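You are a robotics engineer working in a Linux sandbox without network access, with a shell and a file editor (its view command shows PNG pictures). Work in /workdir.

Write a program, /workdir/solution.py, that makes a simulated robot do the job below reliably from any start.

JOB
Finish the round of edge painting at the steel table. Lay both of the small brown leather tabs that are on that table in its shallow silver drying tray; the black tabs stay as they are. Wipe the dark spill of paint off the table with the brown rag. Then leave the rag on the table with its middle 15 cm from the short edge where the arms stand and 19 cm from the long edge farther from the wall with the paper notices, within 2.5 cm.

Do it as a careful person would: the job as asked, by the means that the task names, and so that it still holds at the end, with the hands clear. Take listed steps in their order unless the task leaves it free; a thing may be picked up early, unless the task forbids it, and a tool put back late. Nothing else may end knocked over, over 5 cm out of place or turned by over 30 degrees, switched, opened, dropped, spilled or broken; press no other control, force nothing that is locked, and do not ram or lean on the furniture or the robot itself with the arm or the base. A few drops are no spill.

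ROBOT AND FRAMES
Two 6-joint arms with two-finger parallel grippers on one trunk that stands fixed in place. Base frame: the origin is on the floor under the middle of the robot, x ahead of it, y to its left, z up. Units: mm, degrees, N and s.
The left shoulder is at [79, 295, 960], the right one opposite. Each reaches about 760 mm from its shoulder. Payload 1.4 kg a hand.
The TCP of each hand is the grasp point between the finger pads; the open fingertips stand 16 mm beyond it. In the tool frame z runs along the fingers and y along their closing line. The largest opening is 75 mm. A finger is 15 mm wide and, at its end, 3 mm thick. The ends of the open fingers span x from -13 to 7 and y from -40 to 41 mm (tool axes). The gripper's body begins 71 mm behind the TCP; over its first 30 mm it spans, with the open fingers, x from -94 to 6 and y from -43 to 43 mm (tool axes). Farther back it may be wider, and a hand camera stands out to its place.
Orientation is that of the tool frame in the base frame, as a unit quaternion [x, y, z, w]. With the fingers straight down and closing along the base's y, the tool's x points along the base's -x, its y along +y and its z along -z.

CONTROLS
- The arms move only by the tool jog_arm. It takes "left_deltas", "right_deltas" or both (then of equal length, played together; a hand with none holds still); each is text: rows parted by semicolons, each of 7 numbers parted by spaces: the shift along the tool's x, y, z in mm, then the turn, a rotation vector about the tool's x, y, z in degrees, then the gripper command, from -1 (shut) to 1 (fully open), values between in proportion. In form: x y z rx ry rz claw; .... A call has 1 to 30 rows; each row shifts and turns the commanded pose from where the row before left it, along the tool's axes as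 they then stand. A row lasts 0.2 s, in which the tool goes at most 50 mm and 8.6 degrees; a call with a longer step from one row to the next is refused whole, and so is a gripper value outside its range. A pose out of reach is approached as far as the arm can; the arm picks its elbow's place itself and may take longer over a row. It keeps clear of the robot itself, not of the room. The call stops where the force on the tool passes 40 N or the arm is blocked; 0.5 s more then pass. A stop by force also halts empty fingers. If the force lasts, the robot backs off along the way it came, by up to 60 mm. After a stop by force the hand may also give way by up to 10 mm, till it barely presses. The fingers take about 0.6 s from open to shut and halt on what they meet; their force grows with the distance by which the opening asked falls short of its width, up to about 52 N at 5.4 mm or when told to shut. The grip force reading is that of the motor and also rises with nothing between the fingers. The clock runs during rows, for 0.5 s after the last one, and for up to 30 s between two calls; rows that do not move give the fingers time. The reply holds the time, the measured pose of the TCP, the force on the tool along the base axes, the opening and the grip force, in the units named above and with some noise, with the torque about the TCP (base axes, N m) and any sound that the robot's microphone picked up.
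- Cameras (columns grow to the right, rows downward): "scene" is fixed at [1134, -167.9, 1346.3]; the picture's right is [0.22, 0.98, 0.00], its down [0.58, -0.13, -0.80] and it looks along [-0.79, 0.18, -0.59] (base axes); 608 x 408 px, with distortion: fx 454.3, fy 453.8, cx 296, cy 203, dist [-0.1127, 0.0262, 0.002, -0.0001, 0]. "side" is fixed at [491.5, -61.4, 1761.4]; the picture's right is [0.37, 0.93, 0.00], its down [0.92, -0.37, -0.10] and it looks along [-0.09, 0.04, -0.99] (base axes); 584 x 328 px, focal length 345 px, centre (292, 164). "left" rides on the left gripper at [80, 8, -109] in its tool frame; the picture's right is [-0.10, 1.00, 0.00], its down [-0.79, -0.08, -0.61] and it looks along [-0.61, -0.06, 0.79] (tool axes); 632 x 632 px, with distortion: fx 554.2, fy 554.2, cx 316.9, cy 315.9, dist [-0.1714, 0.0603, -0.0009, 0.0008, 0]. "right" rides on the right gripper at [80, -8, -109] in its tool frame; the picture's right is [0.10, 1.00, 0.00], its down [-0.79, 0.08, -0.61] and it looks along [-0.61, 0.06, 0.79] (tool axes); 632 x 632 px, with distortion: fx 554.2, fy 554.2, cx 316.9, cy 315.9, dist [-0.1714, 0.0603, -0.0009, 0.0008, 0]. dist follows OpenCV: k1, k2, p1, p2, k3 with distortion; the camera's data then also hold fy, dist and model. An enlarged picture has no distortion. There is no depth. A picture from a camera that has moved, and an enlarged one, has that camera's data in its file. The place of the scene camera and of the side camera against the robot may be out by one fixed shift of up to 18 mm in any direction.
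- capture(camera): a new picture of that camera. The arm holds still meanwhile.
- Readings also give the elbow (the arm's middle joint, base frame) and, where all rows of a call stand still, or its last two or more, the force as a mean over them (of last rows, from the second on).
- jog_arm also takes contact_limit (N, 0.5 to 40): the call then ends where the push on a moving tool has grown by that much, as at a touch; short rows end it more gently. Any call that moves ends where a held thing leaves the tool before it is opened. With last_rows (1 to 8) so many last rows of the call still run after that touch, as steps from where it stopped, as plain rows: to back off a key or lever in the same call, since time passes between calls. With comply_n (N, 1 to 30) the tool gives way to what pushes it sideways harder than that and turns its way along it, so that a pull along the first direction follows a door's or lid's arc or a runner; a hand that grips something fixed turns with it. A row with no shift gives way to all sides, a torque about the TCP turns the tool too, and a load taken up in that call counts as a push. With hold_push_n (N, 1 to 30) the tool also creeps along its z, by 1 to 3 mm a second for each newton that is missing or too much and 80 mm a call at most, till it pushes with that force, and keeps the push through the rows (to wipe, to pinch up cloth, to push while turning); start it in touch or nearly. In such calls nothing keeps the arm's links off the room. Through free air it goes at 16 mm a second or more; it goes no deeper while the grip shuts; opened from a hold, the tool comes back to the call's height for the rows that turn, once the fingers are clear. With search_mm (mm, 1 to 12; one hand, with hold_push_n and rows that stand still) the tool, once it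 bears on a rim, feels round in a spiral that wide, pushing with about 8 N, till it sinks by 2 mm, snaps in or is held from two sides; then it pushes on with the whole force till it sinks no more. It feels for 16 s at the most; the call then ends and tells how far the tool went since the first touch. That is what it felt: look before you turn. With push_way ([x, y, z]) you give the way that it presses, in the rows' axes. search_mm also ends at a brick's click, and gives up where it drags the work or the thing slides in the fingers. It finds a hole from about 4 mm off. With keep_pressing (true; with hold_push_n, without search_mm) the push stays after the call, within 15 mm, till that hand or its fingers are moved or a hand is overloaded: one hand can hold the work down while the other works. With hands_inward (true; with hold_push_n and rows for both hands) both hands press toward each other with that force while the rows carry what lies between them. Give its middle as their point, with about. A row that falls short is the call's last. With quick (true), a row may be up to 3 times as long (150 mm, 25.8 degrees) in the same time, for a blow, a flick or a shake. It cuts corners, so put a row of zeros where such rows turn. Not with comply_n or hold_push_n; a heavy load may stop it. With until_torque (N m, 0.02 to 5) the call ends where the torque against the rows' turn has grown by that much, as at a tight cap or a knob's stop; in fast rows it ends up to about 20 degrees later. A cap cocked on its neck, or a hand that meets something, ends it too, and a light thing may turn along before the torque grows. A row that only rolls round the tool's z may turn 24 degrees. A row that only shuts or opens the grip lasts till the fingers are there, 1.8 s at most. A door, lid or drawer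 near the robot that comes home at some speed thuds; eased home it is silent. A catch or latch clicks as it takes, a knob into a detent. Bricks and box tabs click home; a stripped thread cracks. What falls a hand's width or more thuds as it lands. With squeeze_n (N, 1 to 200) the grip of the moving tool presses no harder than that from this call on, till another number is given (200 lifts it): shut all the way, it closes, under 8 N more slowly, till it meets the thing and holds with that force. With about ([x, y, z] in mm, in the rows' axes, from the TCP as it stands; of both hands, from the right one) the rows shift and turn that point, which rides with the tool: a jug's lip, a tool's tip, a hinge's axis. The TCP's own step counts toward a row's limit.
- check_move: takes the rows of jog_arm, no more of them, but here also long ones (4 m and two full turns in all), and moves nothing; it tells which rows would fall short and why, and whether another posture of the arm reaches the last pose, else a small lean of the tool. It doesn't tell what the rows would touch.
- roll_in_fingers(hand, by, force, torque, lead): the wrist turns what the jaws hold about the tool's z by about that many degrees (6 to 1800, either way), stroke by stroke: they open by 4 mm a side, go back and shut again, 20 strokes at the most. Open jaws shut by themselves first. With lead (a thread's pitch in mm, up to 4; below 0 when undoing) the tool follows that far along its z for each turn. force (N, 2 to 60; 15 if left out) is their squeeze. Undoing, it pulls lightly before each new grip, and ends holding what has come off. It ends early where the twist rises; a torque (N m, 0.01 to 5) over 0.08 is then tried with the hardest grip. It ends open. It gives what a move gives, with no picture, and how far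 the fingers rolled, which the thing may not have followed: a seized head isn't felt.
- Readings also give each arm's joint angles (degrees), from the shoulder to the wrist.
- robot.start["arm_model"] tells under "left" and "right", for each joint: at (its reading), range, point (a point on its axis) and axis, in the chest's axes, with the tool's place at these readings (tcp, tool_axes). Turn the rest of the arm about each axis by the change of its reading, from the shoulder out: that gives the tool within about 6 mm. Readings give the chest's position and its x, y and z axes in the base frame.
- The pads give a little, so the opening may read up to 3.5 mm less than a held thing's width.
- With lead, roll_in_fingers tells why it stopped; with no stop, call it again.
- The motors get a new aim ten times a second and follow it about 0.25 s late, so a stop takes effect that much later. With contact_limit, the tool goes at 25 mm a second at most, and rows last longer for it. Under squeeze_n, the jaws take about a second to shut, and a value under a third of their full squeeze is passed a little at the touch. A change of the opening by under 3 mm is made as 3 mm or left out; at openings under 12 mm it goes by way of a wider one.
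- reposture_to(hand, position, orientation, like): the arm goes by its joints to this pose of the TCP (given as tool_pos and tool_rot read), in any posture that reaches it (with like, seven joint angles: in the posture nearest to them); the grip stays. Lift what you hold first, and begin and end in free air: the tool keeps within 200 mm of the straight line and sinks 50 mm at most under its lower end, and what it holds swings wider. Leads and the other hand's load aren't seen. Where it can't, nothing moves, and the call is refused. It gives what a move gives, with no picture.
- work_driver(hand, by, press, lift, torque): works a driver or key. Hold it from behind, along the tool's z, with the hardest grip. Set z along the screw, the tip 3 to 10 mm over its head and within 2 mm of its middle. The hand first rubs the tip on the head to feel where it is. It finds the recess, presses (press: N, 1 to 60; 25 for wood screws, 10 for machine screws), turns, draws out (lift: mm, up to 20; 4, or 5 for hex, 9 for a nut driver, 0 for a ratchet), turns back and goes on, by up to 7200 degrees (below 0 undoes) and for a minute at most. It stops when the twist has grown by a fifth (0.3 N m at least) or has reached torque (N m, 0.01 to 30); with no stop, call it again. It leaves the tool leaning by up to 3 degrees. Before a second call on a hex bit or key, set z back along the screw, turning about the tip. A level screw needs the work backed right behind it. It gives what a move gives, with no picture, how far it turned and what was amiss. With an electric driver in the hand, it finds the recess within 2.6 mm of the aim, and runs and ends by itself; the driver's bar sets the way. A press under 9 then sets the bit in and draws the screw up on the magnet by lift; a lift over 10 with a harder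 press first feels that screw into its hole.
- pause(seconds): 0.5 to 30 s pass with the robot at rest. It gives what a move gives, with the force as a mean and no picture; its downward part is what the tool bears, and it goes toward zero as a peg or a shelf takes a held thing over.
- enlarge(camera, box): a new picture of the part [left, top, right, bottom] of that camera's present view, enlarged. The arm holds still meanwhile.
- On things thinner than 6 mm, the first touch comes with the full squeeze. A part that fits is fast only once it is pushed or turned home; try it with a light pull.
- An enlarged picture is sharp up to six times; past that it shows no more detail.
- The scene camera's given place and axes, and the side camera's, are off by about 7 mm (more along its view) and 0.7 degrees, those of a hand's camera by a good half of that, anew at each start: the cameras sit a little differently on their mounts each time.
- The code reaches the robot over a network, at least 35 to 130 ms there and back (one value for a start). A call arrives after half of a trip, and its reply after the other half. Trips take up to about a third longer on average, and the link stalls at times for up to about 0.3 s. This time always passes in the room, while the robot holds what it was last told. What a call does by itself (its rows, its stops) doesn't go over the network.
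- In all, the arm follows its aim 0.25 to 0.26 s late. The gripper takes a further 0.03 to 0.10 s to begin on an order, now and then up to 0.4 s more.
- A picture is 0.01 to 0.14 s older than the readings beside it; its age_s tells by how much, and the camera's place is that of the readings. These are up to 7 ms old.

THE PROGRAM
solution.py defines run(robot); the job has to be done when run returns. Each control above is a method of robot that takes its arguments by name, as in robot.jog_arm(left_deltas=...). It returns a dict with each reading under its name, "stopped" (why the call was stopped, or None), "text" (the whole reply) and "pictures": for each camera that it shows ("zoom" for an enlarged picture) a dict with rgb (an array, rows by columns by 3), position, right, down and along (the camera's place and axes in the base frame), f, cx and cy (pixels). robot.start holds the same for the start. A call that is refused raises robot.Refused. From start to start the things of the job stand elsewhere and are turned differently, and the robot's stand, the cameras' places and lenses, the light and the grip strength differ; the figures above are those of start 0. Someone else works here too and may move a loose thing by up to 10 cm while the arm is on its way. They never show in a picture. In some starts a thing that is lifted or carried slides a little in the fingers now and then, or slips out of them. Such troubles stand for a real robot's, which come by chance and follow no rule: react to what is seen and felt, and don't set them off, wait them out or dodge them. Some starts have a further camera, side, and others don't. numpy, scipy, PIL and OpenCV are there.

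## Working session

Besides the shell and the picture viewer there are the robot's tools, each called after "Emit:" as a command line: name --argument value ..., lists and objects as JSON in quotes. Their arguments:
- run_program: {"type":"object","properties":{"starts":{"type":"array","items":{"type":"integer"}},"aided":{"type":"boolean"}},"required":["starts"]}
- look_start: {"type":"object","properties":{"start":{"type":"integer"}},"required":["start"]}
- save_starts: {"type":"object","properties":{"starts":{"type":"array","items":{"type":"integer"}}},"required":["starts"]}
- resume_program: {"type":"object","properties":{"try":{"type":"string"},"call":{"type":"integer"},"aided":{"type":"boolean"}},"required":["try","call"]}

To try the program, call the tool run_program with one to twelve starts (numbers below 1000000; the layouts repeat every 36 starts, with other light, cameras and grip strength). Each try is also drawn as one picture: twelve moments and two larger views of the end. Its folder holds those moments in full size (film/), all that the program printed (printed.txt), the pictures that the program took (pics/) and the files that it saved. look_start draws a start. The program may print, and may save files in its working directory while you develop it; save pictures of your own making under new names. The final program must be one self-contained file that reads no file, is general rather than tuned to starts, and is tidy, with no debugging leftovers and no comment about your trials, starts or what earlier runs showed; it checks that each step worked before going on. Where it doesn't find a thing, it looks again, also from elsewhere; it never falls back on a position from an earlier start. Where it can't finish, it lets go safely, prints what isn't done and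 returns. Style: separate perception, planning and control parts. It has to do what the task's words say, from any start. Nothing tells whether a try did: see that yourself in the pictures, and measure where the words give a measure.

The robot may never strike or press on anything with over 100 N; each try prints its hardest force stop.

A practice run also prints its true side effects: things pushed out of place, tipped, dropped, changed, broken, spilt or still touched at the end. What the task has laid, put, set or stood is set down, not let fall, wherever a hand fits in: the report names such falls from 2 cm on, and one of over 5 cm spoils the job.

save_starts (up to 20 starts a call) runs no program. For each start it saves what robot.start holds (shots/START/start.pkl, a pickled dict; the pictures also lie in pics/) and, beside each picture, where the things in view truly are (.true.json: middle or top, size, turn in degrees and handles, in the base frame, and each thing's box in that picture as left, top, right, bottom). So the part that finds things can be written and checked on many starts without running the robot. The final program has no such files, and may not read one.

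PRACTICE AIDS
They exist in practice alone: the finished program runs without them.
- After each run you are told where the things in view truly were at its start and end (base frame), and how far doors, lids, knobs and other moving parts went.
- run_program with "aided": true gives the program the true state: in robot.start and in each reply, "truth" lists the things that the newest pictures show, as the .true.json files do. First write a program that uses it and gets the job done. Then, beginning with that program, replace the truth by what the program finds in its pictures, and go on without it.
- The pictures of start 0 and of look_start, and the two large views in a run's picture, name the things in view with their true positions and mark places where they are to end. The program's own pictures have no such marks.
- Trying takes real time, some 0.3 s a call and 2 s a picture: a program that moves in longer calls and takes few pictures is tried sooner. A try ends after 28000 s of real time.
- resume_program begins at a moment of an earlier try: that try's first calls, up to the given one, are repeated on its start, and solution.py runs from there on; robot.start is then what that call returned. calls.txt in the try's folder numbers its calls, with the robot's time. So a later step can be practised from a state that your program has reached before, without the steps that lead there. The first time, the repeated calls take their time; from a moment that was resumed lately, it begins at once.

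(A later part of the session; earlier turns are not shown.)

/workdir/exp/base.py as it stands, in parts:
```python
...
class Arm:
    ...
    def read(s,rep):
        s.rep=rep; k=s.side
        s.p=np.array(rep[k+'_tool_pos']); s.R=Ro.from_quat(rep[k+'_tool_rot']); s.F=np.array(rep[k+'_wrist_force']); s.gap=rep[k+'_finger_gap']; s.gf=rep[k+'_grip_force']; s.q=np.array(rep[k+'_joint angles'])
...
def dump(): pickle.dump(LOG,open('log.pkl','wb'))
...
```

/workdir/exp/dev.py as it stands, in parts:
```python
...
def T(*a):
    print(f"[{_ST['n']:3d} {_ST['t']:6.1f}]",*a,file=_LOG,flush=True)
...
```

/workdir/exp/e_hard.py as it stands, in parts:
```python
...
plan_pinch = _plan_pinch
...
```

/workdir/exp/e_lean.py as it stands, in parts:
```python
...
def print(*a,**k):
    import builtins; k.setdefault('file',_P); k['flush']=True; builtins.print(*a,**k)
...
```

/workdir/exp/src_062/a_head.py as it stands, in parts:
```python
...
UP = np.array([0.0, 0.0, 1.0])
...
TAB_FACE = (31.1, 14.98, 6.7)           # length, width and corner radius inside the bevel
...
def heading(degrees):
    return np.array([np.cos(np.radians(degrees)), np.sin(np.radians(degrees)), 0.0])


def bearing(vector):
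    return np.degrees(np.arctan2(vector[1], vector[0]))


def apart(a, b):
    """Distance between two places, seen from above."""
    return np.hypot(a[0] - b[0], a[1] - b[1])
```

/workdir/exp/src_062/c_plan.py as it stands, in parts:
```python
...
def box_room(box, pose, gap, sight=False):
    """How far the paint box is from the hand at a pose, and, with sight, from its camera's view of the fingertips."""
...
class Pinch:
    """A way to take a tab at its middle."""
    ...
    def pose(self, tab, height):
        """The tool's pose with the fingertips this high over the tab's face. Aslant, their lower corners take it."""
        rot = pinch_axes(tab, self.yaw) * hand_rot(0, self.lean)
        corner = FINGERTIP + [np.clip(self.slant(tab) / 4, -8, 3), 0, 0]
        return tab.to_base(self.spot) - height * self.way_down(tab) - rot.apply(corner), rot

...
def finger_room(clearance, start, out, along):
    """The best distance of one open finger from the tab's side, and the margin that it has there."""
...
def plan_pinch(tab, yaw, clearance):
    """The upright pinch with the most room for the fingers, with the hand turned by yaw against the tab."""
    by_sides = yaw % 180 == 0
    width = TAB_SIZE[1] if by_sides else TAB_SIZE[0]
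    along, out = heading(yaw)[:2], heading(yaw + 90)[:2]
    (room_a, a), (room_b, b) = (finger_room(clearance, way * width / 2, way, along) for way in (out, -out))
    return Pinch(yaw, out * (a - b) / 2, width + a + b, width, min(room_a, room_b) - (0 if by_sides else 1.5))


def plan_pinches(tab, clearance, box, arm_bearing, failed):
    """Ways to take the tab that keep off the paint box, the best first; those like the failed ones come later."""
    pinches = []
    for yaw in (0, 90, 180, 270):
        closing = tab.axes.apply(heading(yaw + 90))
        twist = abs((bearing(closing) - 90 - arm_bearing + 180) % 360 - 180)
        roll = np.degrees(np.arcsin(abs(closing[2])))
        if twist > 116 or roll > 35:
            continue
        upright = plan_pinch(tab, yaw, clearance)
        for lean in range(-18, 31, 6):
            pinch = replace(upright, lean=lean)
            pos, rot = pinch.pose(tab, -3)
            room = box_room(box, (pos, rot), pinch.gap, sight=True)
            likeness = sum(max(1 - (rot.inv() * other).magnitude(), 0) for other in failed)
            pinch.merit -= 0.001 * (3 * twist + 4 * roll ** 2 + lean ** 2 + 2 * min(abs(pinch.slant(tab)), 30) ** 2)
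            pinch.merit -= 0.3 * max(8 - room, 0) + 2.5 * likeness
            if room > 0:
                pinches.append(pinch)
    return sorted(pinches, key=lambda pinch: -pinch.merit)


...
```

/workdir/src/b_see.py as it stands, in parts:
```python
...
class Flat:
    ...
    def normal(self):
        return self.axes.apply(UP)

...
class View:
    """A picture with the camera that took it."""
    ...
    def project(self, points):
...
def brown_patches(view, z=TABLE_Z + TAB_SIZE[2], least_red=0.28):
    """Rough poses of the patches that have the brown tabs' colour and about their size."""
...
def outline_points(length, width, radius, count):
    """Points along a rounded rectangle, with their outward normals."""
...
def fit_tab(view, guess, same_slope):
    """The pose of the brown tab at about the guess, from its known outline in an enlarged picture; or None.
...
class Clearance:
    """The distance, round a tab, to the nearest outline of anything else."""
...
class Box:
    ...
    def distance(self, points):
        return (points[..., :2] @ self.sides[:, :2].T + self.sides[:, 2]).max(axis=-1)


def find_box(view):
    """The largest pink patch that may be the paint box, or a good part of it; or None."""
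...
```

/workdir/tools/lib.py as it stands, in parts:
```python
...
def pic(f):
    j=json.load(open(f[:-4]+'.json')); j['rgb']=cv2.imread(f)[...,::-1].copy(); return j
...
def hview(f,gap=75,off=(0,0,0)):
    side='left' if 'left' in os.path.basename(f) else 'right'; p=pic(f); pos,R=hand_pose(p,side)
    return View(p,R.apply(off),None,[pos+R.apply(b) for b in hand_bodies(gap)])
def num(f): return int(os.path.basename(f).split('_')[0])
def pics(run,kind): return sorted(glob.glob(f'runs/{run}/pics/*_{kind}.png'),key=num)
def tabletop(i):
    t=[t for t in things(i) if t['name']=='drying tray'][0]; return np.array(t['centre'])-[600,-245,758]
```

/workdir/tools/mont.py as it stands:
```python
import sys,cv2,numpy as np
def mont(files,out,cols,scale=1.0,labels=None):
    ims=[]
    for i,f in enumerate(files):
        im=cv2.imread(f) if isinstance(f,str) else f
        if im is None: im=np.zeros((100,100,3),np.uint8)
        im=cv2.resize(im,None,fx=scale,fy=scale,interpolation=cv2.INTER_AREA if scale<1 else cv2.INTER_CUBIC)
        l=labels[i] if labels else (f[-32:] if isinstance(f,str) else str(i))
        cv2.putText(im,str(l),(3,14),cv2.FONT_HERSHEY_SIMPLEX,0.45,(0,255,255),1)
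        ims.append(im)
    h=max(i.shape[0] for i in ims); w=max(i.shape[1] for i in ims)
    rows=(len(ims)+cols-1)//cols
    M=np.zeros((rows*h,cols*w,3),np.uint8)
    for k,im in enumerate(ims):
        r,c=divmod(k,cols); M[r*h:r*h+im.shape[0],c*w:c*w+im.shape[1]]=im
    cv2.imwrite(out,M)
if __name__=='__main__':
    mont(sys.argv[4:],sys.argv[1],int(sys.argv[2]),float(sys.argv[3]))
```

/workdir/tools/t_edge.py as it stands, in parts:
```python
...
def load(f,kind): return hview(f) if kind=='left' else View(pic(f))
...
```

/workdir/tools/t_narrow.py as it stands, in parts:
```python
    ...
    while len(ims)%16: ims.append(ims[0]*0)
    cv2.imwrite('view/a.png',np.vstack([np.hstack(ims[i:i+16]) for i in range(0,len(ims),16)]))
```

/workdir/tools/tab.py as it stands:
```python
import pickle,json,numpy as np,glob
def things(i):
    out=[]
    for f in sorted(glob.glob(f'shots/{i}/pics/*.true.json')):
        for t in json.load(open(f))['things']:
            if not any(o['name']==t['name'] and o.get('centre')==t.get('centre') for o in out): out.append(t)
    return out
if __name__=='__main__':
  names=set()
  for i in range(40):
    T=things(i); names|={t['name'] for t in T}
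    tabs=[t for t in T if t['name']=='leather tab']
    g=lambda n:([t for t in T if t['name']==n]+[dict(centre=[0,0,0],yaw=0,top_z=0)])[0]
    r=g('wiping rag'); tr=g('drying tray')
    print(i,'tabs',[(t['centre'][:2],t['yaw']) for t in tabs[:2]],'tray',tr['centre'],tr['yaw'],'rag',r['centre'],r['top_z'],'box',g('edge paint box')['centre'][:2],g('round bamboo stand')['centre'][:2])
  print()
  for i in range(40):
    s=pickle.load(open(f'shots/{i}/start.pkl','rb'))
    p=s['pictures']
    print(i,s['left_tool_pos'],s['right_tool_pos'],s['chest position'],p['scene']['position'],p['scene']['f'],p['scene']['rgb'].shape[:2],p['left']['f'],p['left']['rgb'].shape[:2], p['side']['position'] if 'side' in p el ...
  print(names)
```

```bash
cd /workdir && cat src/d_arm.py; cat exp/dev.py
```

```text
# ------------------------------------------------------------------- control

class Camera:
    """A fixed camera. Its offset is a correction of its given place."""

    def __init__(self, robot, name):
        self.robot, self.name = robot, name
        self.offset = np.zeros(3)

    def _view(self, picture, cast=None):
        return View(picture, self.offset, cast)

    def look(self):
        return self._view(self.robot.capture(camera=self.name)["pictures"][self.name])

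    def look_closer(self, view, point, radius):
        reply = self.robot.enlarge(camera=self.name, box=view.box_round(point, radius))
        return self._view(reply["pictures"]["zoom"], view.cast)


class HandCamera(Camera):
    """A camera that rides on a hand. Its offset is in the tool's axes."""

    def __init__(self, arm):
        super().__init__(arm.robot, arm.side)
        self.arm = arm
        self.calibrated = False

    def _view(self, picture, cast=None):
        arm = self.arm
        righted = {axis: arm.hidden_tilt.apply(picture[axis]) for axis in ("right", "down", "along")}
        righted["position"] = arm.pos + arm.hidden_tilt.apply(picture["position"] - arm.pos)
        bodies = [arm.pos + arm.rot.apply(body) for body in hand_bodies(arm.gap)]
        return View({**picture, **righted}, arm.rot.apply(self.offset), cast, bodies)

    def look(self):
        """A view from the hand at rest. On its soft joints, it may go on swaying for a while after a move."""
        view = super().look()
        for _ in range(8):
            self.arm.wait(0.5)
            before, view = view, super().look()
            if drift_between(before, view) < 1.5:
                break
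        return view

    def calibrate(self):
        """Find the offset from the fingertips, where they stand out from what is behind them."""
        if not self.calibrated:
            offset = measure_camera_offset(self.look(), self.arm.pos, self.arm.rot, self.arm.gap)
            if offset is not None:
                self.offset, self.calibrated = offset, True


class Arm:
    """One arm with its hand and camera. Keeps track of the commanded pose (the aim) beside the measured one."""

    def __init__(self, robot, side):
        self.robot, self.side = robot, side
        self.shoulder = np.array(robot.start["arm_model"][side]["point"][0]) + robot.start["chest position"]
        self.hidden_tilt = Rotation.identity()      # turns the hand as it is read into the hand as it is
        self.levelled = False
        self._read(robot.start)
        self.aim_pos, self.aim_rot, self.aim_gap = self.pos, self.rot, FULL_GAP
        self.pushing = False
        self.camera = HandCamera(self)

    def _read(self, reply):
        self.pos = np.array(reply[f"{self.side}_tool_pos"], float)
        self.rot = self.hidden_tilt * Rotation.from_quat(reply[f"{self.side}_tool_rot"])
        self.gap = reply[f"{self.side}_finger_gap"]
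        self.joints = list(reply[f"{self.side}_joint angles"])

    @property
    def tip(self):
        return self.pos + self.rot.apply(FINGERTIP)

    @property
    def holding(self):
        return self.aim_gap == 0 and self.gap > 0.2

    def bearing_to(self, place):
        return bearing(place - self.shoulder)

    def level_by(self, normal):
        """Learn the hand's hidden tilt from the normal that its camera tells for a level thing."""
        self.hidden_tilt, self.levelled = Rotation.align_vectors([UP], [normal])[0], True
        self.rot, self.aim_rot = self.hidden_tilt * self.rot, self.hidden_tilt * self.aim_rot

    def _rows(self, poses, step, swing_step=8.0):
        """Rows that lead the aim straight through the poses."""
        rows, (pos, rot) = [], (self.aim_pos, self.aim_rot)
        for next_pos, next_rot in poses:
            shift, swing = next_pos - pos, (rot.inv() * next_rot).as_rotvec(degrees=True)
            count = int(max(np.linalg.norm(shift) / step, np.linalg.norm(swing) / swing_step)) + 1
            as_read = [self.hidden_tilt.inv() * rot * turn(swing, k / count) for k in range(count)]
            rows += [[*axes.inv().apply(shift / count), *(swing / count)] for axes in as_read]
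            pos, rot = next_pos, next_rot
        return rows

    def _deltas(self, rows):
        claw = 2 * self.aim_gap / FULL_GAP - 1
        return {f"{self.side}_deltas": "; ".join(" ".join(f"{v:.3f}" for v in (*row, claw)) for row in rows)}

    def _jog(self, rows, **options):
        for first in range(0, len(rows), 30):
            reply = self.robot.jog_arm(**self._deltas(rows[first:first + 30]), **options)
            self._read(reply)
            if reply["stopped"] or "out of reach" in reply["text"]:
                self.aim_pos, self.aim_rot = self.pos, self.rot
                if reply["stopped"]:
                    raise Trouble(f"the {self.side} arm was {reply['stopped']}")
                raise OutOfReach(f"the {self.side} arm came to the end of its reach")

    def wait(self, seconds):
        self._read(self.robot.pause(seconds=seconds))

    def can_follow(self, *poses):
        """Whether the arm reaches the poses, with some reach to spare."""
        rows = self._rows([(pos + 12 * heading(self.bearing_to(pos)), rot) for pos, rot in poses], 120, 30)
        return len(rows) <= 30 and "every row is in reach" in self.robot.check_move(**self._deltas(rows))["text"]

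    def follow(self, *poses, step=35.0, gap=None, **options):
        """Move through the poses in straight lines."""
        if gap is not None:
            self.aim_gap = gap
        self._jog(self._rows(poses, step) + [[0] * 6], **options)
        self.aim_pos, self.aim_rot = poses[-1]

    def carry(self, *poses, **options):
        """Move a held thing through the poses; tell whether that went without a stop."""
        try:
            self.follow(*poses, **options)
        except Trouble:
            self.hold()
            return False
        return True

    def shift(self, by, step=35.0, **options):
        self.follow((self.aim_pos + by, self.aim_rot), step=step, **options)

    def set_gap(self, gap, **options):
        self.aim_gap = gap
        self._jog([[0] * 6] * 6, **options)
        if gap:
            self.aim_gap = min(self.gap, FULL_GAP)

    def grip(self, force):
        """Shut the fingers with that force, and again where that was cut short because a thing shifted in them."""
        try:
            self.set_gap(0, squeeze_n=force)
        except Trouble:
            self.set_gap(0, squeeze_n=force)

    def hold(self):
        """Grip firmly, but a thin thing just so that it still shows in the gap; tell whether a thing is held."""
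        if self.gap > 5:
            self.grip(FULL_SQUEEZE)
        if self.gap <= 5:
            self.grip(8)
        return self.holding

    def rise(self, draw_in=0.0):
        """Go up clear of the things on the table, drawing in a little, as the reach shrinks with height."""
        inward = -heading(self.bearing_to(self.pos))
        try:
            if self.aim_pos[2] < TABLE_Z + 50:
                self.shift((UP + draw_in * inward) * (TABLE_Z + 55 - self.aim_pos[2]), step=12.0)
            if self.aim_pos[2] < CLEAR_Z:
                self.shift((UP + (draw_in + 0.25) * inward) * (CLEAR_Z + 5 - self.aim_pos[2]))
        except OutOfReach:
            if draw_in:
                raise
            self.rise(draw_in=0.5)

    def travel(self, choices, gap=FULL_GAP):
        """Go, over the things on the table, to the first of these poses that is in reach; tell whether one was."""
        self.rise()
        for pos, rot in choices:
            route = [(pos + UP * max(CLEAR_Z - pos[2], 0), rot), (pos, rot)]
            if self.can_follow(*route):
                self.follow(*route, gap=gap)
                return True
        return False

    def point_camera(self, spot, distance, yaw=None, gap=FULL_GAP):
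        """Bring the hand's camera to that distance from a spot; tell whether it got there."""
        toward = self.bearing_to(spot)
        return self.travel(poses_on(spot, in_sight_at(distance), toward if yaw is None else yaw, toward), gap)

    def park(self):
        """Let go, and go up and aside, out of the other arm's and the cameras' way."""
        self.let_go()
        place = self.shoulder + [190, 120 * np.sign(self.shoulder[1]), 50]
        self.follow((place, hand_rot(0)), gap=FULL_GAP)

    def sink_to(self, pos, way=-UP, step=3.0, press=8.0, within=np.inf):
        """Go down a line to a place in small steps, each of which steers back onto the line.

        Tells whether something held the hand up, so that it fell behind its aim by a further `press`.
        """
        free = (self.aim_pos - self.pos) @ way
        for _ in range(int((pos - self.pos) @ way / step) + 14):
            ahead = (pos - self.pos) @ way
            aside = pos - self.pos - ahead * way
            if ahead < 0.5 and np.linalg.norm(aside) < within:
                break
            self.shift(0.8 * aside + way * np.clip(ahead + 0.5, 0.3, step), step=3.5)
            if (self.aim_pos - self.pos) @ way > free + press:
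                return True
        return False

    def touch_down(self):
        if not self.sink_to(self.pos + UP * (TABLE_Z - 12 - self.tip[2]), step=5.0):
            raise Trouble(f"the {self.side} hand felt nothing under it")

    def push_down(self, force):
        """Begin to bear on what the fingers touch; the robot then sets the height of the aim by itself."""
        self.pushing = True
        self.set_gap(self.aim_gap, hold_push_n=force)

    def let_go(self):
        """Open the hand, setting down first what it holds, and rise."""
        if self.pushing:
            self.shift(8 * UP, step=2.0)
            self.set_gap(60)
            self.shift(70 * UP, step=12.0)
            self.aim_pos, self.pushing = self.pos, False
            as_read = (self.hidden_tilt.inv() * self.aim_rot).as_quat()
            self._read(self.robot.reposture_to(hand=self.side, position=self.pos.tolist(),
                                               orientation=as_read.tolist(), like=self.joints))
        elif self.aim_gap == 0:
            self.set_down()
        self.rise()

    def set_down(self):
        """Lower what the fingers hold and open them. Fingers that seem empty open where they are, before any rise."""
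        for attempt in range(3):
            try:
                if self.hold() if attempt else self.holding:
                    self.lower_held()
                break
            except Trouble:
                continue
        on_edge = self.holding and self.gap <= 5
        beside = self.pos + UP * max(TABLE_Z + 9 - self.tip[2], 0)
        self.set_gap(max(self.gap, 15) + 10 if self.holding else 12)
        if on_edge:     # stroke it over with one finger, so that it lies flat
            way = heading(bearing(self.aim_rot.apply([0, 1, 0])))
            self.follow((beside, self.aim_rot), step=6.0)
            self.sink_to(beside + 24 * way, way, step=4.0, press=12.0)

    def lower_held(self):
        """Go down till the held thing touches, easing the grip just before, and then bear on it no longer."""
        self.shift(-UP * (self.aim_pos[2] - self.pos[2] + 12), step=4.0)
        touching = self.sink_to(self.pos + UP * (TABLE_Z + 15 - self.tip[2]), step=4.0)
        self.grip(2)
        if not touching:
            self.sink_to(self.pos + UP * (TABLE_Z - 6 - self.tip[2]), step=2.5, press=6.0)
        clear = self.pos + 2.5 * UP     # fingers that open while they press drag along what is under them
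        self.shift(UP * (self.pos[2] - self.aim_pos[2]), step=4.0)
        self.sink_to(clear, UP, step=2.0, press=np.inf)




# ---- development wrapper (not part of the final program)
import pickle as _pk, time as _time
np.set_printoptions(precision=1,suppress=True,linewidth=200)
_LOG=open('trace.txt','w'); _ST={'t':0,'n':0,'truth':[]}
def T(*a):
    print(f"[{_ST['n']:3d} {_ST['t']:6.1f}]",*a,file=_LOG,flush=True)
def tr(name): return [t for t in _ST['truth'] if t['name']==name]
class Spy:
    def __init__(s,r): s._r=r; s.start=r.start if 'scene' in r.start['pictures'] else {**r.start,'pictures':{'scene':0,'side':0}}; s.Refused=r.Refused
    def __getattr__(s,k):
        f=getattr(s._r,k)
        def g(**kw):
            rep=f(**kw); _ST['n']+=1
            if 't' in rep: _ST['t']=rep['t']
            if rep.get('truth'): _ST['truth']=rep['truth']
            if k=='check_move' and 'every row is in reach' not in rep['text']: pass
            if rep.get('stopped'): T('   STOP',rep['stopped'][:70],rep['right_tool_pos'],[l for l in rep['text'].split(chr(10)) if 'sound' in l or 'hear' in l])
            elif k=='jog_arm' and ('thud' in rep['text'] or 'sound' in rep['text'] or 'short' in rep['text']): T('   NOTE',[l for l in rep['text'].split(chr(10)) if not l.startswith(('left_','right_','chest','t:')) and 'joints allow' not in l])
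            return rep
        return g
def _fmt(x):
    if isinstance(x,Flat): n=x.normal; return f"Flat({x.middle} yaw {bearing(x.axes.apply([1,0,0])):.0f} tilt {np.degrees(n[:2])})"
    if isinstance(x,Rag): return f"Rag({x.middle} {x.area:.0f} {x.whole})"
    if isinstance(x,Spill): return f"Spill({x.middle} ev {x.evidence:.2f})"
    if isinstance(x,Pinch): return f"Pinch(yaw {x.yaw} spot {x.spot} gap {x.gap} m {x.merit:.1f} lean {x.lean})"
    if isinstance(x,(list,tuple)): return '['+', '.join(_fmt(v) for v in x[:3])+']'
    if isinstance(x,float): return f"{x:.3f}"
    if isinstance(x,View): return 'view'
    return str(x)
def _wrap(name):
    f=globals()[name]
    def g(*a,**k):
        r=f(*a,**k); T(name,'->',_fmt(r)); return r
    globals()[name]=g
for _n in 'find_tray find_rag find_spill stain_left rag_to_edges measure_camera_offset shift_to_place is_brown_at drift_between'.split(): _wrap(_n)
def _wrapm(cls,name,show):
    f=getattr(cls,name)
    def g(self,*a,**k):
        try: r=f(self,*a,**k)
        except Trouble as e: T(name,'TROUBLE',e); raise
        T(name,show(self,r,*a)); return r
    setattr(cls,name,g)
_st=lambda a:f"tip {a.tip} lag {a.pos-a.aim_pos} gap {a.gap} lean {np.degrees(np.arccos(min(1,-a.rot.apply(UP)[2]))):.0f}"
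for _n in 'sink_to set_gap let_go travel'.split(): _wrapm(Arm,_n,lambda s,r,*a:f"{r} {s.side} {_st(s)}")
_wrapm(Pinch,'is_over',lambda s,r,tab,pos:f"{r} {pinch_axes(tab,s.yaw).inv().apply(pos-s.pose(tab,0)[0])} {_fmt(s)}")
_wrapm(TabWork,'tabs_in_tray',lambda s,r:f"{r} box {None if s.box is None else (s.box.middle,int(s.box.area))}")
_wrapm(TabWork,'see_tab',lambda s,r,*a:_fmt(r[1]))
_wrapm(TabWork,'survey',lambda s,r:f"{None if s.box is None else (s.box.middle,int(s.box.area))}")
_wrapm(TabWork,'choose_pinch',lambda s,r,*a:_fmt(r))
for _n in('reach_round','pick_up','carry_over'): _wrapm(TabWork,_n,lambda s,r,*a:_st(s.arm))
for _n in('take_rag','drag_to'): _wrapm(RagWork,_n,lambda s,r,*a:_st(s.arm)+f" rag {s.rag_middle}")
_run=run
def run(robot):
    _run(Spy(robot)); print('t',_ST['t'],'calls',_ST['n'])
```

```bash
cd /workdir && cat tools/lib.py; ls tools exp; ls runs | grep -E '^06[234]' ; ls runs/063_start9222 runs/063_start9222/pics | head -80
```

```text
import sys,glob,json,pickle,os; sys.path.insert(0,'/workdir/tools')
from mont import mont
exec(''.join(open(f).read() for f in sorted(glob.glob('/workdir/src/*.py'))))
np.set_printoptions(precision=2,suppress=True,linewidth=200)
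def pic(f):
    j=json.load(open(f[:-4]+'.json')); j['rgb']=cv2.imread(f)[...,::-1].copy(); return j
def bgr(v): return np.uint8(np.clip(v.rgb[...,::-1],0,255)).copy()
def start(i): return pickle.load(open(f'/workdir/shots/{i}/start.pkl','rb'))
from tab import things

_s0=start(0)
def _mount(side):
    p=_s0['pictures'][side]; R=Rotation.from_quat(_s0[side+'_tool_rot']); C=Rotation.from_matrix(np.array([p['right'],p['down'],p['along']]).T)
    return R.inv().apply(np.array(p['position'])-_s0[side+'_tool_pos']),R.inv()*C
def hand_pose(p,side):
    t,M=_mount(side); R=Rotation.from_matrix(np.array([p['right'],p['down'],p['along']]).T)*M.inv()
    return np.array(p['position'])-R.apply(t),R
def hview(f,gap=75,off=(0,0,0)):
    side='left' if 'left' in os.path.basename(f) else 'right'; p=pic(f); pos,R=hand_pose(p,side)
    return View(p,R.apply(off),None,[pos+R.apply(b) for b in hand_bodies(gap)])
def num(f): return int(os.path.basename(f).split('_')[0])
def pics(run,kind): return sorted(glob.glob(f'runs/{run}/pics/*_{kind}.png'),key=num)
def tabletop(i):
    t=[t for t in things(i) if t['name']=='drying tray'][0]; return np.array(t['centre'])-[600,-245,758]
exp:
base.py
dev.py
e1.py
e2.py
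e3.py
e4.py
e5.py
e6.py
e7.py
e8.py
e_drop.py
e_grip.py
e_grip2.py
e_grip3.py
e_grip4.py
e_grip5.py
e_hard.py
e_lean.py
e_noside_mover.py
e_pop.py
e_res.py
e_short.py
e_tabs_only.py
e_thin.py
e_traysee.py
final_056.py
final_062.py
final_candidate_1.py
last_full.py
spy.py
src_062
src_ctx3
src_ctx9

tools:
caltest.py
col.py
ends.py
fdiff.py
fing.py
geo.py
grips.py
heap.py
held.py
lib.py
mont.py
moved.py
pnp.py
shape.py
t_edge.py
t_edge2.py
t_fit.py
t_narrow.py
t_stand.py
t_tray.py
tab.py
tabfit.py
traydata.py
truepose.py
wiped.py
062_start7001
062_start7112
062_start7223
062_start7334
062_start7445
062_start7556
062_start7667
062_start7778
062_start7889
062_start8000
062_start8111
062_start8222
063_start10110
063_start10221
063_start9000
063_start9111
063_start9222
063_start9333
063_start9444
063_start9555
063_start9666
063_start9777
063_start9888
063_start9999
064_start7001
064_start7223
064_start7445
064_start7667
064_start9222
064_start9444
runs/063_start9222:
calls.txt
film
film.png
pics
printed.txt
solution.py

runs/063_start9222/pics:
000_left.json
000_left.png
000_right.json
000_right.png
000_scene.json
000_scene.png
000_side.json
000_side.png
002_scene.json
002_scene.png
009_right.json
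009_right.png
011_right.json
011_right.png
015_right.json
015_right.png
017_right.json
017_right.png
022_right.json
022_right.png
024_right.json
024_right.png
029_right.json
029_right.png
031_right.json
031_right.png
032_zoom.json
032_zoom.png
033_right.json
033_right.png
035_right.json
035_right.png
036_zoom.json
036_zoom.png
043_right.json
043_right.png
045_right.json
045_right.png
049_scene.json
049_scene.png
050_side.json
050_side.png
053_right.json
053_right.png
055_right.json
055_right.png
059_right.json
059_right.png
061_right.json
061_right.png
062_zoom.json
062_zoom.png
073_right.json
073_right.png
075_right.json
075_right.png
076_zoom.json
076_zoom.png
094_right.json
094_right.png
097_right.json
097_right.png
113_scene.json
113_scene.png
139_right.json
139_right.png
141_right.json
141_right.png
146_right.json
146_right.png
148_right.json
```

```bash
cd /workdir && cat > tools/plantest.py <<'EOF'
exec(open('/workdir/tools/lib.py').read())
import multiprocessing as mp
def one(r):
    run=r[5:]; n=int(r.split('start')[1])%36; T=things(n); out=[]
    tabs=[np.array(t['centre'],float) for t in T[:2]]
    sh=np.array([79,-295,960.])
    rights=pics(run,'right'); zs=pics(run,'zoom')
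    boxes=[]
    for f in rights[:24]:
        v=hview(f)
        b=find_box(v)
        if b is not None and v.origin[2]>1000:
            c=v.project(b.middle+58*UP); boxes.append((np.linalg.norm(c-[316,200]),b))
    box=min(boxes,key=lambda b:b[0])[1] if boxes else None
    done=set()
    for z in zs:
        before=[f for f in rights if num(f)<num(z)][-1]
        v=hview(before)
        if v.origin[2]<930: continue
        zv=View(pic(z),0,v.cast)
        ps=list(brown_patches(zv))
        if not ps: continue
        tab=fit_tab(zv,ps[0],False)
        if tab is None: continue
        k=int(np.argmin([apart(tab.middle,t) for t in tabs]))
        if k in done or apart(tab.middle,tabs[k])>25: continue
        done.add(k)
        out.append((run,n,k,tabs[k]-tabletop(n),v,tab,box,bearing(tab.middle-sh)))
    return [(a,n,k,rel,Clearance(v,tab),tab,box,b) for a,n,k,rel,v,tab,box,b in out]
if __name__=='__main__':
    rs=sorted(sum([glob.glob(f'runs/{p}_*') for p in sys.argv[1:]],[]))
    with mp.Pool(4) as p: res=sum(p.map(one,rs),[])
    pickle.dump(res,open('view/plan.pkl','wb')); print(len(res))
EOF
nproc; time python3 tools/plantest.py 062 063 056 057 058 2>&1 | tail -5
```

```text
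2
43
real	1m2.031s
user	1m54.581s
sys	0m2.527s
```

```bash
cd /workdir && cp src/c_plan.py exp/c_plan_063.py && python3 - <<'EOF'
s=open('src/c_plan.py').read()
old='''    return Pinch(yaw, out * (a - b) / 2, width + a + b, width, min(room_a, room_b) - (0 if by_sides else 1.5))
'''
new='''    room = min(room_a, room_b)
    merit = room - 5 * max(1.2 - room, 0) - (0 if by_sides else 1.5)
    return Pinch(yaw, out * (a - b) / 2, width + a + b, width, merit)
'''
assert old in s; s=s.replace(old,new)
old='''            if room > 0:
                pinches.append(pinch)'''
new='''            if room > -7:       # the hand is slimmer than its hull
                pinches.append(pinch)'''
assert old in s; s=s.replace(old,new)
open('src/c_plan.py','w').write(s)
EOF
cat > tools/planshow.py <<'EOF'
exec(open('/workdir/tools/lib.py').read())
res=pickle.load(open('view/plan.pkl','rb'))
for run,n,k,rel,cl,tab,box,b in res:
    ps=plan_pinches(tab,cl,box,b,[])
    def d(p):
        return f"y{p.yaw:3d} l{p.lean:3d} m{p.merit:5.1f} box{box_room(box,p.pose(tab,-3),p.gap,True):6.1f}"
    firsts={}
    for p in ps: firsts.setdefault(p.yaw%180,p)
    rooms=[min(finger_room(cl,way*w/2,way,heading(y)[:2])[0] for way in (heading(y+90)[:2],-heading(y+90)[:2])) for y,w in ((0,16),(90,31))]
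    print(run,n,k,rel[:2].round(),'rooms',np.round(rooms,1),' | '.join(d(p) for p in firsts.values()))
EOF
python3 tools/planshow.py
```

```text
056_start4044 12 0 [392. -85.] rooms [0. 3.] y 90 l-18 m -0.4 box   4.7 | y180 l-12 m -6.6 box  14.7
056_start4045 13 0 [392. -85.] rooms [0. 3.] y270 l -6 m -1.5 box  -1.2 | y  0 l -6 m -6.3 box   7.9
056_start4046 14 0 [392. -85.] rooms [0. 3.] y 90 l -6 m  0.1 box   4.1 | y180 l -6 m -6.2 box  13.2
056_start4047 15 0 [374. -87.] rooms [0.  2.2] y 90 l-12 m -0.5 box   6.3 | y180 l-12 m -6.8 box   7.9
056_start4048 16 0 [392. -85.] rooms [0. 3.] y270 l -6 m -0.7 box   1.7 | y  0 l -6 m -6.3 box   9.8
056_start4049 17 0 [392. -85.] rooms [0. 3.] y270 l-12 m -0.6 box   2.6 | y  0 l -6 m -6.2 box   9.4
056_start4050 18 0 [373. -75.] rooms [3. 0.] y  0 l  0 m  2.9 box  14.8 | y 90 l  0 m -7.7 box   8.2
056_start4051 19 0 [392. -85.] rooms [0. 3.] y270 l -6 m -2.7 box  -5.0 | y  0 l-12 m -6.7 box  10.4
056_start4052 20 0 [392. -85.] rooms [0. 3.] y  0 l-12 m -6.9 box  11.3
056_start4053 21 0 [392. -85.] rooms [0. 3.] y270 l-12 m -1.0 box   1.0 | y  0 l -6 m -6.5 box   7.4
056_start4054 22 0 [392. -85.] rooms [0. 3.] y270 l -6 m -2.1 box  -2.9 | y  0 l -6 m -6.3 box   8.7
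056_start4055 23 0 [392. -85.] rooms [0. 3.] y 90 l-12 m -1.5 box  -0.4 | y180 l-12 m -6.7 box  13.6
057_start5040 0 0 [392. -85.] rooms [0. 3.] y270 l-12 m -2.1 box  -2.0 | y  0 l-12 m -6.7 box  12.5
057_start5043 3 0 [379. -85.] rooms [3. 3.] y180 l-12 m  2.4 box  12.3 | y 90 l-12 m -0.4 box   3.6
057_start5046 6 0 [392. -85.] rooms [0. 3.] y270 l  0 m -3.1 box  -6.8 | y  0 l-12 m -6.7 box  10.5
057_start5049 9 0 [372. -81.] rooms [3. 3.] y180 l-12 m  2.3 box   9.7 | y 90 l-18 m -0.8 box   3.4
057_start5060 20 0 [392. -85.] rooms [0.  2.4] y270 l-12 m -3.8 box  -5.3 | y  0 l-12 m -6.9 box  10.6
057_start5066 26 0 [392. -85.] rooms [0. 3.] y270 l-12 m -0.7 box   2.8 | y  0 l -6 m -6.3 box  12.8
057_start5070 30 0 [392. -85.] rooms [0. 3.] y 90 l-12 m -2.0 box  -2.0 | y180 l -6 m -6.6 box   7.1
062_start7001 17 0 [392. -85.] rooms [0. 3.] y270 l-12 m  0.4 box   5.8 | y  0 l  0 m -6.2 box   8.3
062_start7112 20 0 [392. -85.] rooms [0. 3.] y  0 l-18 m -7.5 box  12.2
062_start7223 23 0 [392. -85.] rooms [0. 3.] y 90 l-12 m -2.8 box  -4.7 | y180 l-12 m -6.7 box   9.2
062_start7334 26 0 [392. -85.] rooms [0. 3.] y270 l-12 m -0.6 box   3.2 | y  0 l -6 m -6.3 box  13.0
062_start7445 29 0 [392. -85.] rooms [0. 0.] y180 l  0 m -6.3 box   7.7 | y 90 l -6 m -9.1 box   3.6
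062_start7556 32 0 [392. -85.] rooms [0. 3.] y 90 l-12 m  0.8 box   7.4 | y180 l -6 m -6.3 box   9.2
062_start7667 35 0 [392. -85.] rooms [0. 3.] y 90 l-12 m  0.4 box   6.1 | y180 l -6 m -6.3 box  13.5
062_start7778 2 0 [392. -85.] rooms [0. 3.] y270 l -6 m -3.2 box  -6.7 | y  0 l-12 m -7.2 box   6.2
062_start7889 5 0 [367. -85.] rooms [2.  2.5] y  0 l -6 m  1.6 box  11.2 | y270 l 18 m -0.8 box   4.9
062_start8000 8 0 [369. -74.] rooms [2. 3.] y  0 l -6 m  1.8 box  12.1 | y270 l  0 m  1.3 box  10.7
062_start8111 11 0 [378. -84.] rooms [3. 3.] y  0 l -6 m  2.6 box   7.6 | y270 l -6 m -0.0 box   3.6
062_start8222 14 0 [392. -85.] rooms [0. 3.] y 90 l-12 m  0.4 box   6.2 | y180 l -6 m -6.2 box  14.0
063_start10110 30 0 [392. -85.] rooms [0. 3.] y 90 l-12 m -1.4 box   0.2 | y180 l -6 m -6.3 box   8.8
063_start10221 33 0 [392. -85.] rooms [0. 3.] y 90 l -6 m -0.0 box   4.0 | y180 l -6 m -6.3 box  13.3
063_start9000 0 0 [392. -85.] rooms [0. 3.] y270 l-12 m -3.0 box  -4.7 | y  0 l-12 m -6.7 box  12.0
063_start9111 3 0 [379. -85.] rooms [3. 3.] y180 l -6 m  2.7 box  11.7 | y 90 l-12 m -0.4 box   3.5
063_start9222 6 0 [392. -85.] rooms [0. 0.] y  0 l-18 m -7.4 box   7.9
063_start9333 9 0 [372. -81.] rooms [3. 3.] y180 l-12 m  2.2 box   8.7 | y 90 l-18 m -1.5 box   1.1
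063_start9444 12 0 [392. -85.] rooms [0. 3.] y 90 l-12 m -0.2 box   3.7 | y180 l -6 m -6.3 box  10.0
063_start9555 15 0 [374. -87.] rooms [0.2 2.5] y 90 l -6 m  0.5 box   7.2 | y180 l -6 m -5.0 box  10.3
063_start9666 18 0 [373. -75.] rooms [3. 0.] y  0 l  0 m  2.9 box  12.7 | y 90 l -6 m -7.8 box  17.3
063_start9777 21 0 [392. -85.] rooms [0. 3.] y270 l-12 m -2.1 box  -2.6 | y  0 l-12 m -6.7 box  10.6
063_start9888 24 0 [392. -85.] rooms [0. 3.] y270 l -6 m -1.9 box  -2.3 | y  0 l-12 m -6.8 box  11.2
063_start9999 27 0 [392. -85.] rooms [0. 3.] y270 l-12 m -2.0 box  -2.3 | y  0 l -6 m -6.6 box   7.0
```

```bash
cd /workdir && python3 - <<'EOF'
exec(open('/workdir/tools/lib.py').read())
res=pickle.load(open('view/plan.pkl','rb'))
ims=[]
for run,n,k,rel,cl,tab,box,b in res:
    if run in ('063_start9222','062_start7445','062_start7112','056_start4052','057_start5046','062_start7778'):
        print(run,n,'tab',tab.middle,'yaw',round(bearing(tab.axes.apply([1,0,0]))),'tilt',np.degrees(tab.normal[:2]),'box',box.middle,int(box.area),'dist',box.distance(tab.middle),'arm',round(b), [ (t['name'],t['centre'],t.get('yaw'),t.get('size')) for t in things(n) if 'box' in t['name']])
        for yaw in (0,90,180,270):
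            p=plan_pinch(tab,yaw,cl)
            print('   ',yaw,[round(box_room(box,replace(p,lean=l).pose(tab,-3),p.gap,True),1) for l in range(-18,31,6)],[round(box_room(box,replace(p,lean=l).pose(tab,-3),p.gap,False),1) for l in range(-18,31,6)])
        im=cv2.cvtColor(np.uint8(255*(1-cl.edges)),cv2.COLOR_GRAY2BGR)
        pts=(outline_points(*TAB_FACE,80)[0]+36)/0.25
        cv2.polylines(im,[np.int32(pts[:,::-1])],True,(0,0,255),1)
        cv2.putText(im,run,(4,14),0,0.5,(255,0,0),1); ims.append(im)
cv2.imwrite('view/cl.png',np.vstack([np.hstack(ims[:3]),np.hstack(ims[3:6])]))
a=[cv2.imread(f) for f in ('runs/063_start9222/pics/061_right.png','runs/063_start9222/pics/055_right.png')]
cv2.imwrite('view/a.png',np.hstack(a))
EOF
```

```text
056_start4052 20 tab [ 445.63 -119.98  749.67] yaw 88 tilt [-2.36 -3.82] box [ 423.89 -212.53  750.  ] 13210 dist 41.675719751818335 arm 26 [('pink paint box flap', [414.0, -202.0, 807.0], None, None), ('edge paint box', [410.0, -244.0, 788.0], -95.0, [130.0, 110.0, 40.0]), ('pink box roller', [408.0, -274.0, 794.0], None, None)]
    0 [np.float64(15.5), np.float64(11.3), np.float64(0.6), np.float64(-4.5), np.float64(-9.1), np.float64(-24.6), np.float64(-45.6), np.float64(-50.5), np.float64(-52.6)] [np.float64(28.3), np.float64(29.5), np.float64(30.9), np.float64(32.5), np.float64(31.7), np.float64(26.3), np.float64(-45.6), np.float64(-50.5), np.float64(-52.6)]
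    90 [np.float64(-38.6), np.float64(-38.1), np.float64(-37.6), np.float64(-10.1), np.float64(-8.7), np.float64(-7.2), np.float64(-7.9), np.float64(-11.5), np.float64(-4.4)] [np.float64(-38.6), np.float64(-38.1), np.float64(-37.6), np.float64(-10.1), np.float64(-8.7), np.float64(-7.2), np.float64(-7.9), np.float64(-11.5), np.float64(-4.4)]
    180 [np.float64(-52.5), np.float64(-53.6), np.float64(-54.5), np.float64(-14.7), np.float64(-4.0), np.float64(2.5), np.float64(10.5), np.float64(19.3), np.float64(26.2)] [np.float64(-52.5), np.float64(-53.6), np.float64(-54.5), np.float64(-14.7), np.float64(-4.0), np.float64(2.5), np.float64(10.5), np.float64(19.3), np.float64(26.2)]
    270 [np.float64(-12.3), np.float64(-7.3), np.float64(-8.7), np.float64(-10.1), np.float64(-11.4), np.float64(-12.6), np.float64(-38.2), np.float64(-38.7), np.float64(-37.9)] [np.float64(-12.3), np.float64(-7.3), np.float64(-8.7), np.float64(-10.1), np.float64(-11.4), np.float64(-12.6), np.float64(-38.2), np.float64(-38.7), np.float64(-37.9)]
057_start5046 6 tab [442.01 -28.09 749.94] yaw 89 tilt [-1.19 -2.05] box [ 415.95 -120.15  750.  ] 13452 dist 40.279651239554 arm 36 [('pink box roller', [408.0, -174.0, 794.0], None, None), ('edge paint box', [410.0, -144.0, 788.0], -95.0, [130.0, 110.0, 40.0])]
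    0 [np.float64(14.8), np.float64(10.5), np.float64(-0.0), np.float64(-5.1), np.float64(-9.8), np.float64(-25.2), np.float64(-31.0), np.float64(-50.4), np.float64(-52.2)] [np.float64(26.5), np.float64(27.7), np.float64(29.1), np.float64(30.7), np.float64(29.7), np.float64(24.3), np.float64(18.1), np.float64(-50.4), np.float64(-52.2)]
    90 [np.float64(-38.1), np.float64(-35.5), np.float64(-10.6), np.float64(-6.4), np.float64(-7.8), np.float64(-6.2), np.float64(-4.4), np.float64(-1.9), np.float64(0.9)] [np.float64(-38.1), np.float64(-35.5), np.float64(-10.6), np.float64(-6.4), np.float64(-7.8), np.float64(-6.2), np.float64(-4.4), np.float64(-1.9), np.float64(0.9)]
    180 [np.float64(-47.3), np.float64(-47.9), np.float64(-48.7), np.float64(-15.6), np.float64(-5.2), np.float64(0.6), np.float64(10.5), np.float64(17.0), np.float64(23.8)] [np.float64(-47.3), np.float64(-47.9), np.float64(-48.7), np.float64(-15.6), np.float64(-5.2), np.float64(0.6), np.float64(10.5), np.float64(17.0), np.float64(23.8)]
    270 [np.float64(-4.8), np.float64(-6.3), np.float64(-7.8), np.float64(-6.8), np.float64(-10.6), np.float64(-12.0), np.float64(-12.5), np.float64(-38.1), np.float64(-38.5)] [np.float64(-4.8), np.float64(-6.3), np.float64(-7.8), np.float64(-6.8), np.float64(-10.6), np.float64(-12.0), np.float64(-12.5), np.float64(-38.1), np.float64(-38.5)]
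062_start7112 20 tab [ 437.34 -118.7   763.08] yaw 88 tilt [-1.7  -4.51] box [ 405.54 -201.74  750.  ] 14791 dist 34.87648774451371 arm 26 [('pink paint box flap', [414.0, -202.0, 807.0], None, None), ('edge paint box', [410.0, -244.0, 788.0], -95.0, [130.0, 110.0, 40.0]), ('pink box roller', [408.0, -274.0, 794.0], None, None)]
    0 [np.float64(12.2), np.float64(4.5), np.float64(0.5), np.float64(-3.0), np.float64(-6.2), np.float64(-20.5), np.float64(-24.4), np.float64(-41.8), np.float64(-47.6)] [np.float64(21.3), np.float64(22.5), np.float64(24.0), np.float64(25.5), np.float64(24.7), np.float64(21.0), np.float64(15.3), np.float64(-31.2), np.float64(-47.6)]
    90 [np.float64(-17.6), np.float64(-13.7), np.float64(-11.0), np.float64(-10.3), np.float64(-11.2), np.float64(-10.2), np.float64(-11.0), np.float64(-9.7), np.float64(-8.9)] [np.float64(-17.6), np.float64(-13.7), np.float64(-11.0), np.float64(-10.3), np.float64(-11.2), np.float64(-10.2), np.float64(-11.0), np.float64(-9.7), np.float64(-8.9)]
    180 [np.float64(-51.3), np.float64(-32.0), np.float64(-20.3), np.float64(-10.2), np.float64(-6.1), np.float64(1.0), np.float64(8.6), np.float64(14.3), np.float64(20.4)] [np.float64(-51.3), np.float64(-32.0), np.float64(-20.3), np.float64(-10.2), np.float64(-6.1), np.float64(1.0), np.float64(8.6), np.float64(14.3), np.float64(20.4)]
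    270 [np.float64(-10.0), np.float64(-10.9), np.float64(-10.2), np.float64(-10.9), np.float64(-13.5), np.float64(-14.1), np.float64(-15.9), np.float64(-15.5), np.float64(-15.9)] [np.float64(-10.0), np.float64(-10.9), np.float64(-10.2), np.float64(-10.9), np.float64(-13.5), np.float64(-14.1), np.float64(-15.9), np.float64(-15.5), np.float64(-15.9)]
062_start7445 29 tab [ 395.67 -127.96  760.2 ] yaw -87 tilt [-3.08 -0.39] box [ 373.97 -229.21  750.  ] 15040 dist 44.70029396843456 arm 28 [('pink paint box flap', [364.0, -202.0, 807.0], None, None), ('edge paint box', [360.0, -244.0, 788.0], -95.0, [130.0, 110.0, 40.0]), ('pink box roller', [358.0, -274.0, 794.0], None, None)]
    0 [np.float64(-50.7), np.float64(-51.4), np.float64(-9.7), np.float64(-5.4), np.float64(4.3), np.float64(8.8), np.float64(16.1), np.float64(23.4), np.float64(29.2)] [np.float64(-50.7), np.float64(-51.4), np.float64(-9.7), np.float64(-5.4), np.float64(4.3), np.float64(8.8), np.float64(16.1), np.float64(23.4), np.float64(29.2)]
    90 [np.float64(5.3), np.float64(4.4), np.float64(3.6), np.float64(2.7), np.float64(1.8), np.float64(-0.4), np.float64(-1.2), np.float64(-4.0), np.float64(-5.7)] [np.float64(5.3), np.float64(4.4), np.float64(3.6), np.float64(2.7), np.float64(1.8), np.float64(-0.4), np.float64(-1.2), np.float64(-4.0), np.float64(-5.7)]
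    180 [np.float64(19.3), np.float64(15.0), np.float64(11.1), np.float64(7.7), np.float64(-5.5), np.float64(-9.6), np.float64(-27.3), np.float64(-51.3), np.float64(-55.2)] [np.float64(31.0), np.float64(32.3), np.float64(33.7), np.float64(34.3), np.float64(32.1), np.float64(27.6), np.float64(21.8), np.float64(-51.3), np.float64(-55.2)]
    270 [np.float64(-8.9), np.float64(1.7), np.float64(2.6), np.float64(3.4), np.float64(4.3), np.float64(4.4), np.float64(5.7), np.float64(5.2), np.float64(6.8)] [np.float64(-8.9), np.float64(1.7), np.float64(2.6), np.float64(3.4), np.float64(4.3), np.float64(4.4), np.float64(5.7), np.float64(5.2), np.float64(6.8)]
062_start7778 2 tab [390.04 -24.52 763.86] yaw 90 tilt [-1.51 -2.15] box [ 381.29 -107.83  750.  ] 10386 dist 35.94727485121485 arm 41 [('pink paint box flap', [364.0, -102.0, 807.0], None, None), ('edge paint box', [360.0, -144.0, 788.0], -95.0, [130.0, 110.0, 40.0]), ('pink box roller', [358.0, -174.0, 794.0], None, None)]
    0 [np.float64(14.0), np.float64(6.2), np.float64(2.3), np.float64(-1.3), np.float64(-4.4), np.float64(-18.5), np.float64(-23.0), np.float64(-39.8), np.float64(-39.1)] [np.float64(22.5), np.float64(23.7), np.float64(25.1), np.float64(26.1), np.float64(24.8), np.float64(21.1), np.float64(15.1), np.float64(9.5), np.float64(-28.9)]
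    90 [np.float64(-9.1), np.float64(-8.5), np.float64(-7.7), np.float64(-6.8), np.float64(-5.9), np.float64(-4.9), np.float64(-3.7), np.float64(-3.3), np.float64(-3.5)] [np.float64(-9.1), np.float64(-8.5), np.float64(-7.7), np.float64(-6.8), np.float64(-5.9), np.float64(-4.9), np.float64(-3.7), np.float64(-3.3), np.float64(-3.5)]
    180 [np.float64(-41.5), np.float64(-29.6), np.float64(-18.4), np.float64(-8.3), np.float64(-4.3), np.float64(2.1), np.float64(9.8), np.float64(15.3), np.float64(21.5)] [np.float64(-41.5), np.float64(-29.6), np.float64(-18.4), np.float64(-8.3), np.float64(-4.3), np.float64(2.1), np.float64(9.8), np.float64(15.3), np.float64(21.5)]
    270 [np.float64(-4.9), np.float64(-5.8), np.float64(-6.7), np.float64(-7.6), np.float64(-8.4), np.float64(-9.0), np.float64(-9.5), np.float64(-11.8), np.float64(-13.8)] [np.float64(-4.9), np.float64(-5.8), np.float64(-6.7), np.float64(-7.6), np.float64(-8.4), np.float64(-9.0), np.float64(-9.5), np.float64(-11.8), np.float64(-13.8)]
063_start9222 6 tab [435.69 -29.25 757.44] yaw 88 tilt [-0.62 -2.6 ] box [ 416.96 -113.86  750.  ] 13398 dist 33.225297970977536 arm 37 [('pink box roller', [408.0, -174.0, 794.0], None, None), ('edge paint box', [410.0, -144.0, 788.0], -95.0, [130.0, 110.0, 40.0])]
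    0 [np.float64(7.9), np.float64(3.5), np.float64(-0.5), np.float64(-4.0), np.float64(-16.9), np.float64(-21.1), np.float64(-38.0), np.float64(-44.3), np.float64(-48.0)] [np.float64(19.7), np.float64(20.9), np.float64(22.3), np.float64(23.7), np.float64(22.6), np.float64(18.3), np.float64(13.0), np.float64(-44.3), np.float64(-48.0)]
    90 [np.float64(-16.0), np.float64(-15.5), np.float64(-14.5), np.float64(-13.3), np.float64(-12.0), np.float64(-10.7), np.float64(-9.5), np.float64(-7.8), np.float64(-5.6)] [np.float64(-16.0), np.float64(-15.5), np.float64(-14.5), np.float64(-13.3), np.float64(-12.0), np.float64(-10.7), np.float64(-9.5), np.float64(-7.8), np.float64(-5.6)]
    180 [np.float64(-48.9), np.float64(-50.8), np.float64(-27.7), np.float64(-16.8), np.float64(-10.6), np.float64(-2.0), np.float64(5.4), np.float64(11.6), np.float64(18.5)] [np.float64(-48.9), np.float64(-50.8), np.float64(-27.7), np.float64(-16.8), np.float64(-10.6), np.float64(-2.0), np.float64(5.4), np.float64(11.6), np.float64(18.5)]
    270 [np.float64(-9.9), np.float64(-11.2), np.float64(-12.5), np.float64(-13.7), np.float64(-15.0), np.float64(-15.7), np.float64(-17.2), np.float64(-17.0), np.float64(-32.7)] [np.float64(-9.9), np.float64(-11.2), np.float64(-12.5), np.float64(-13.7), np.float64(-15.0), np.float64(-15.7), np.float64(-17.2), np.float64(-17.0), np.float64(-32.7)]
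```

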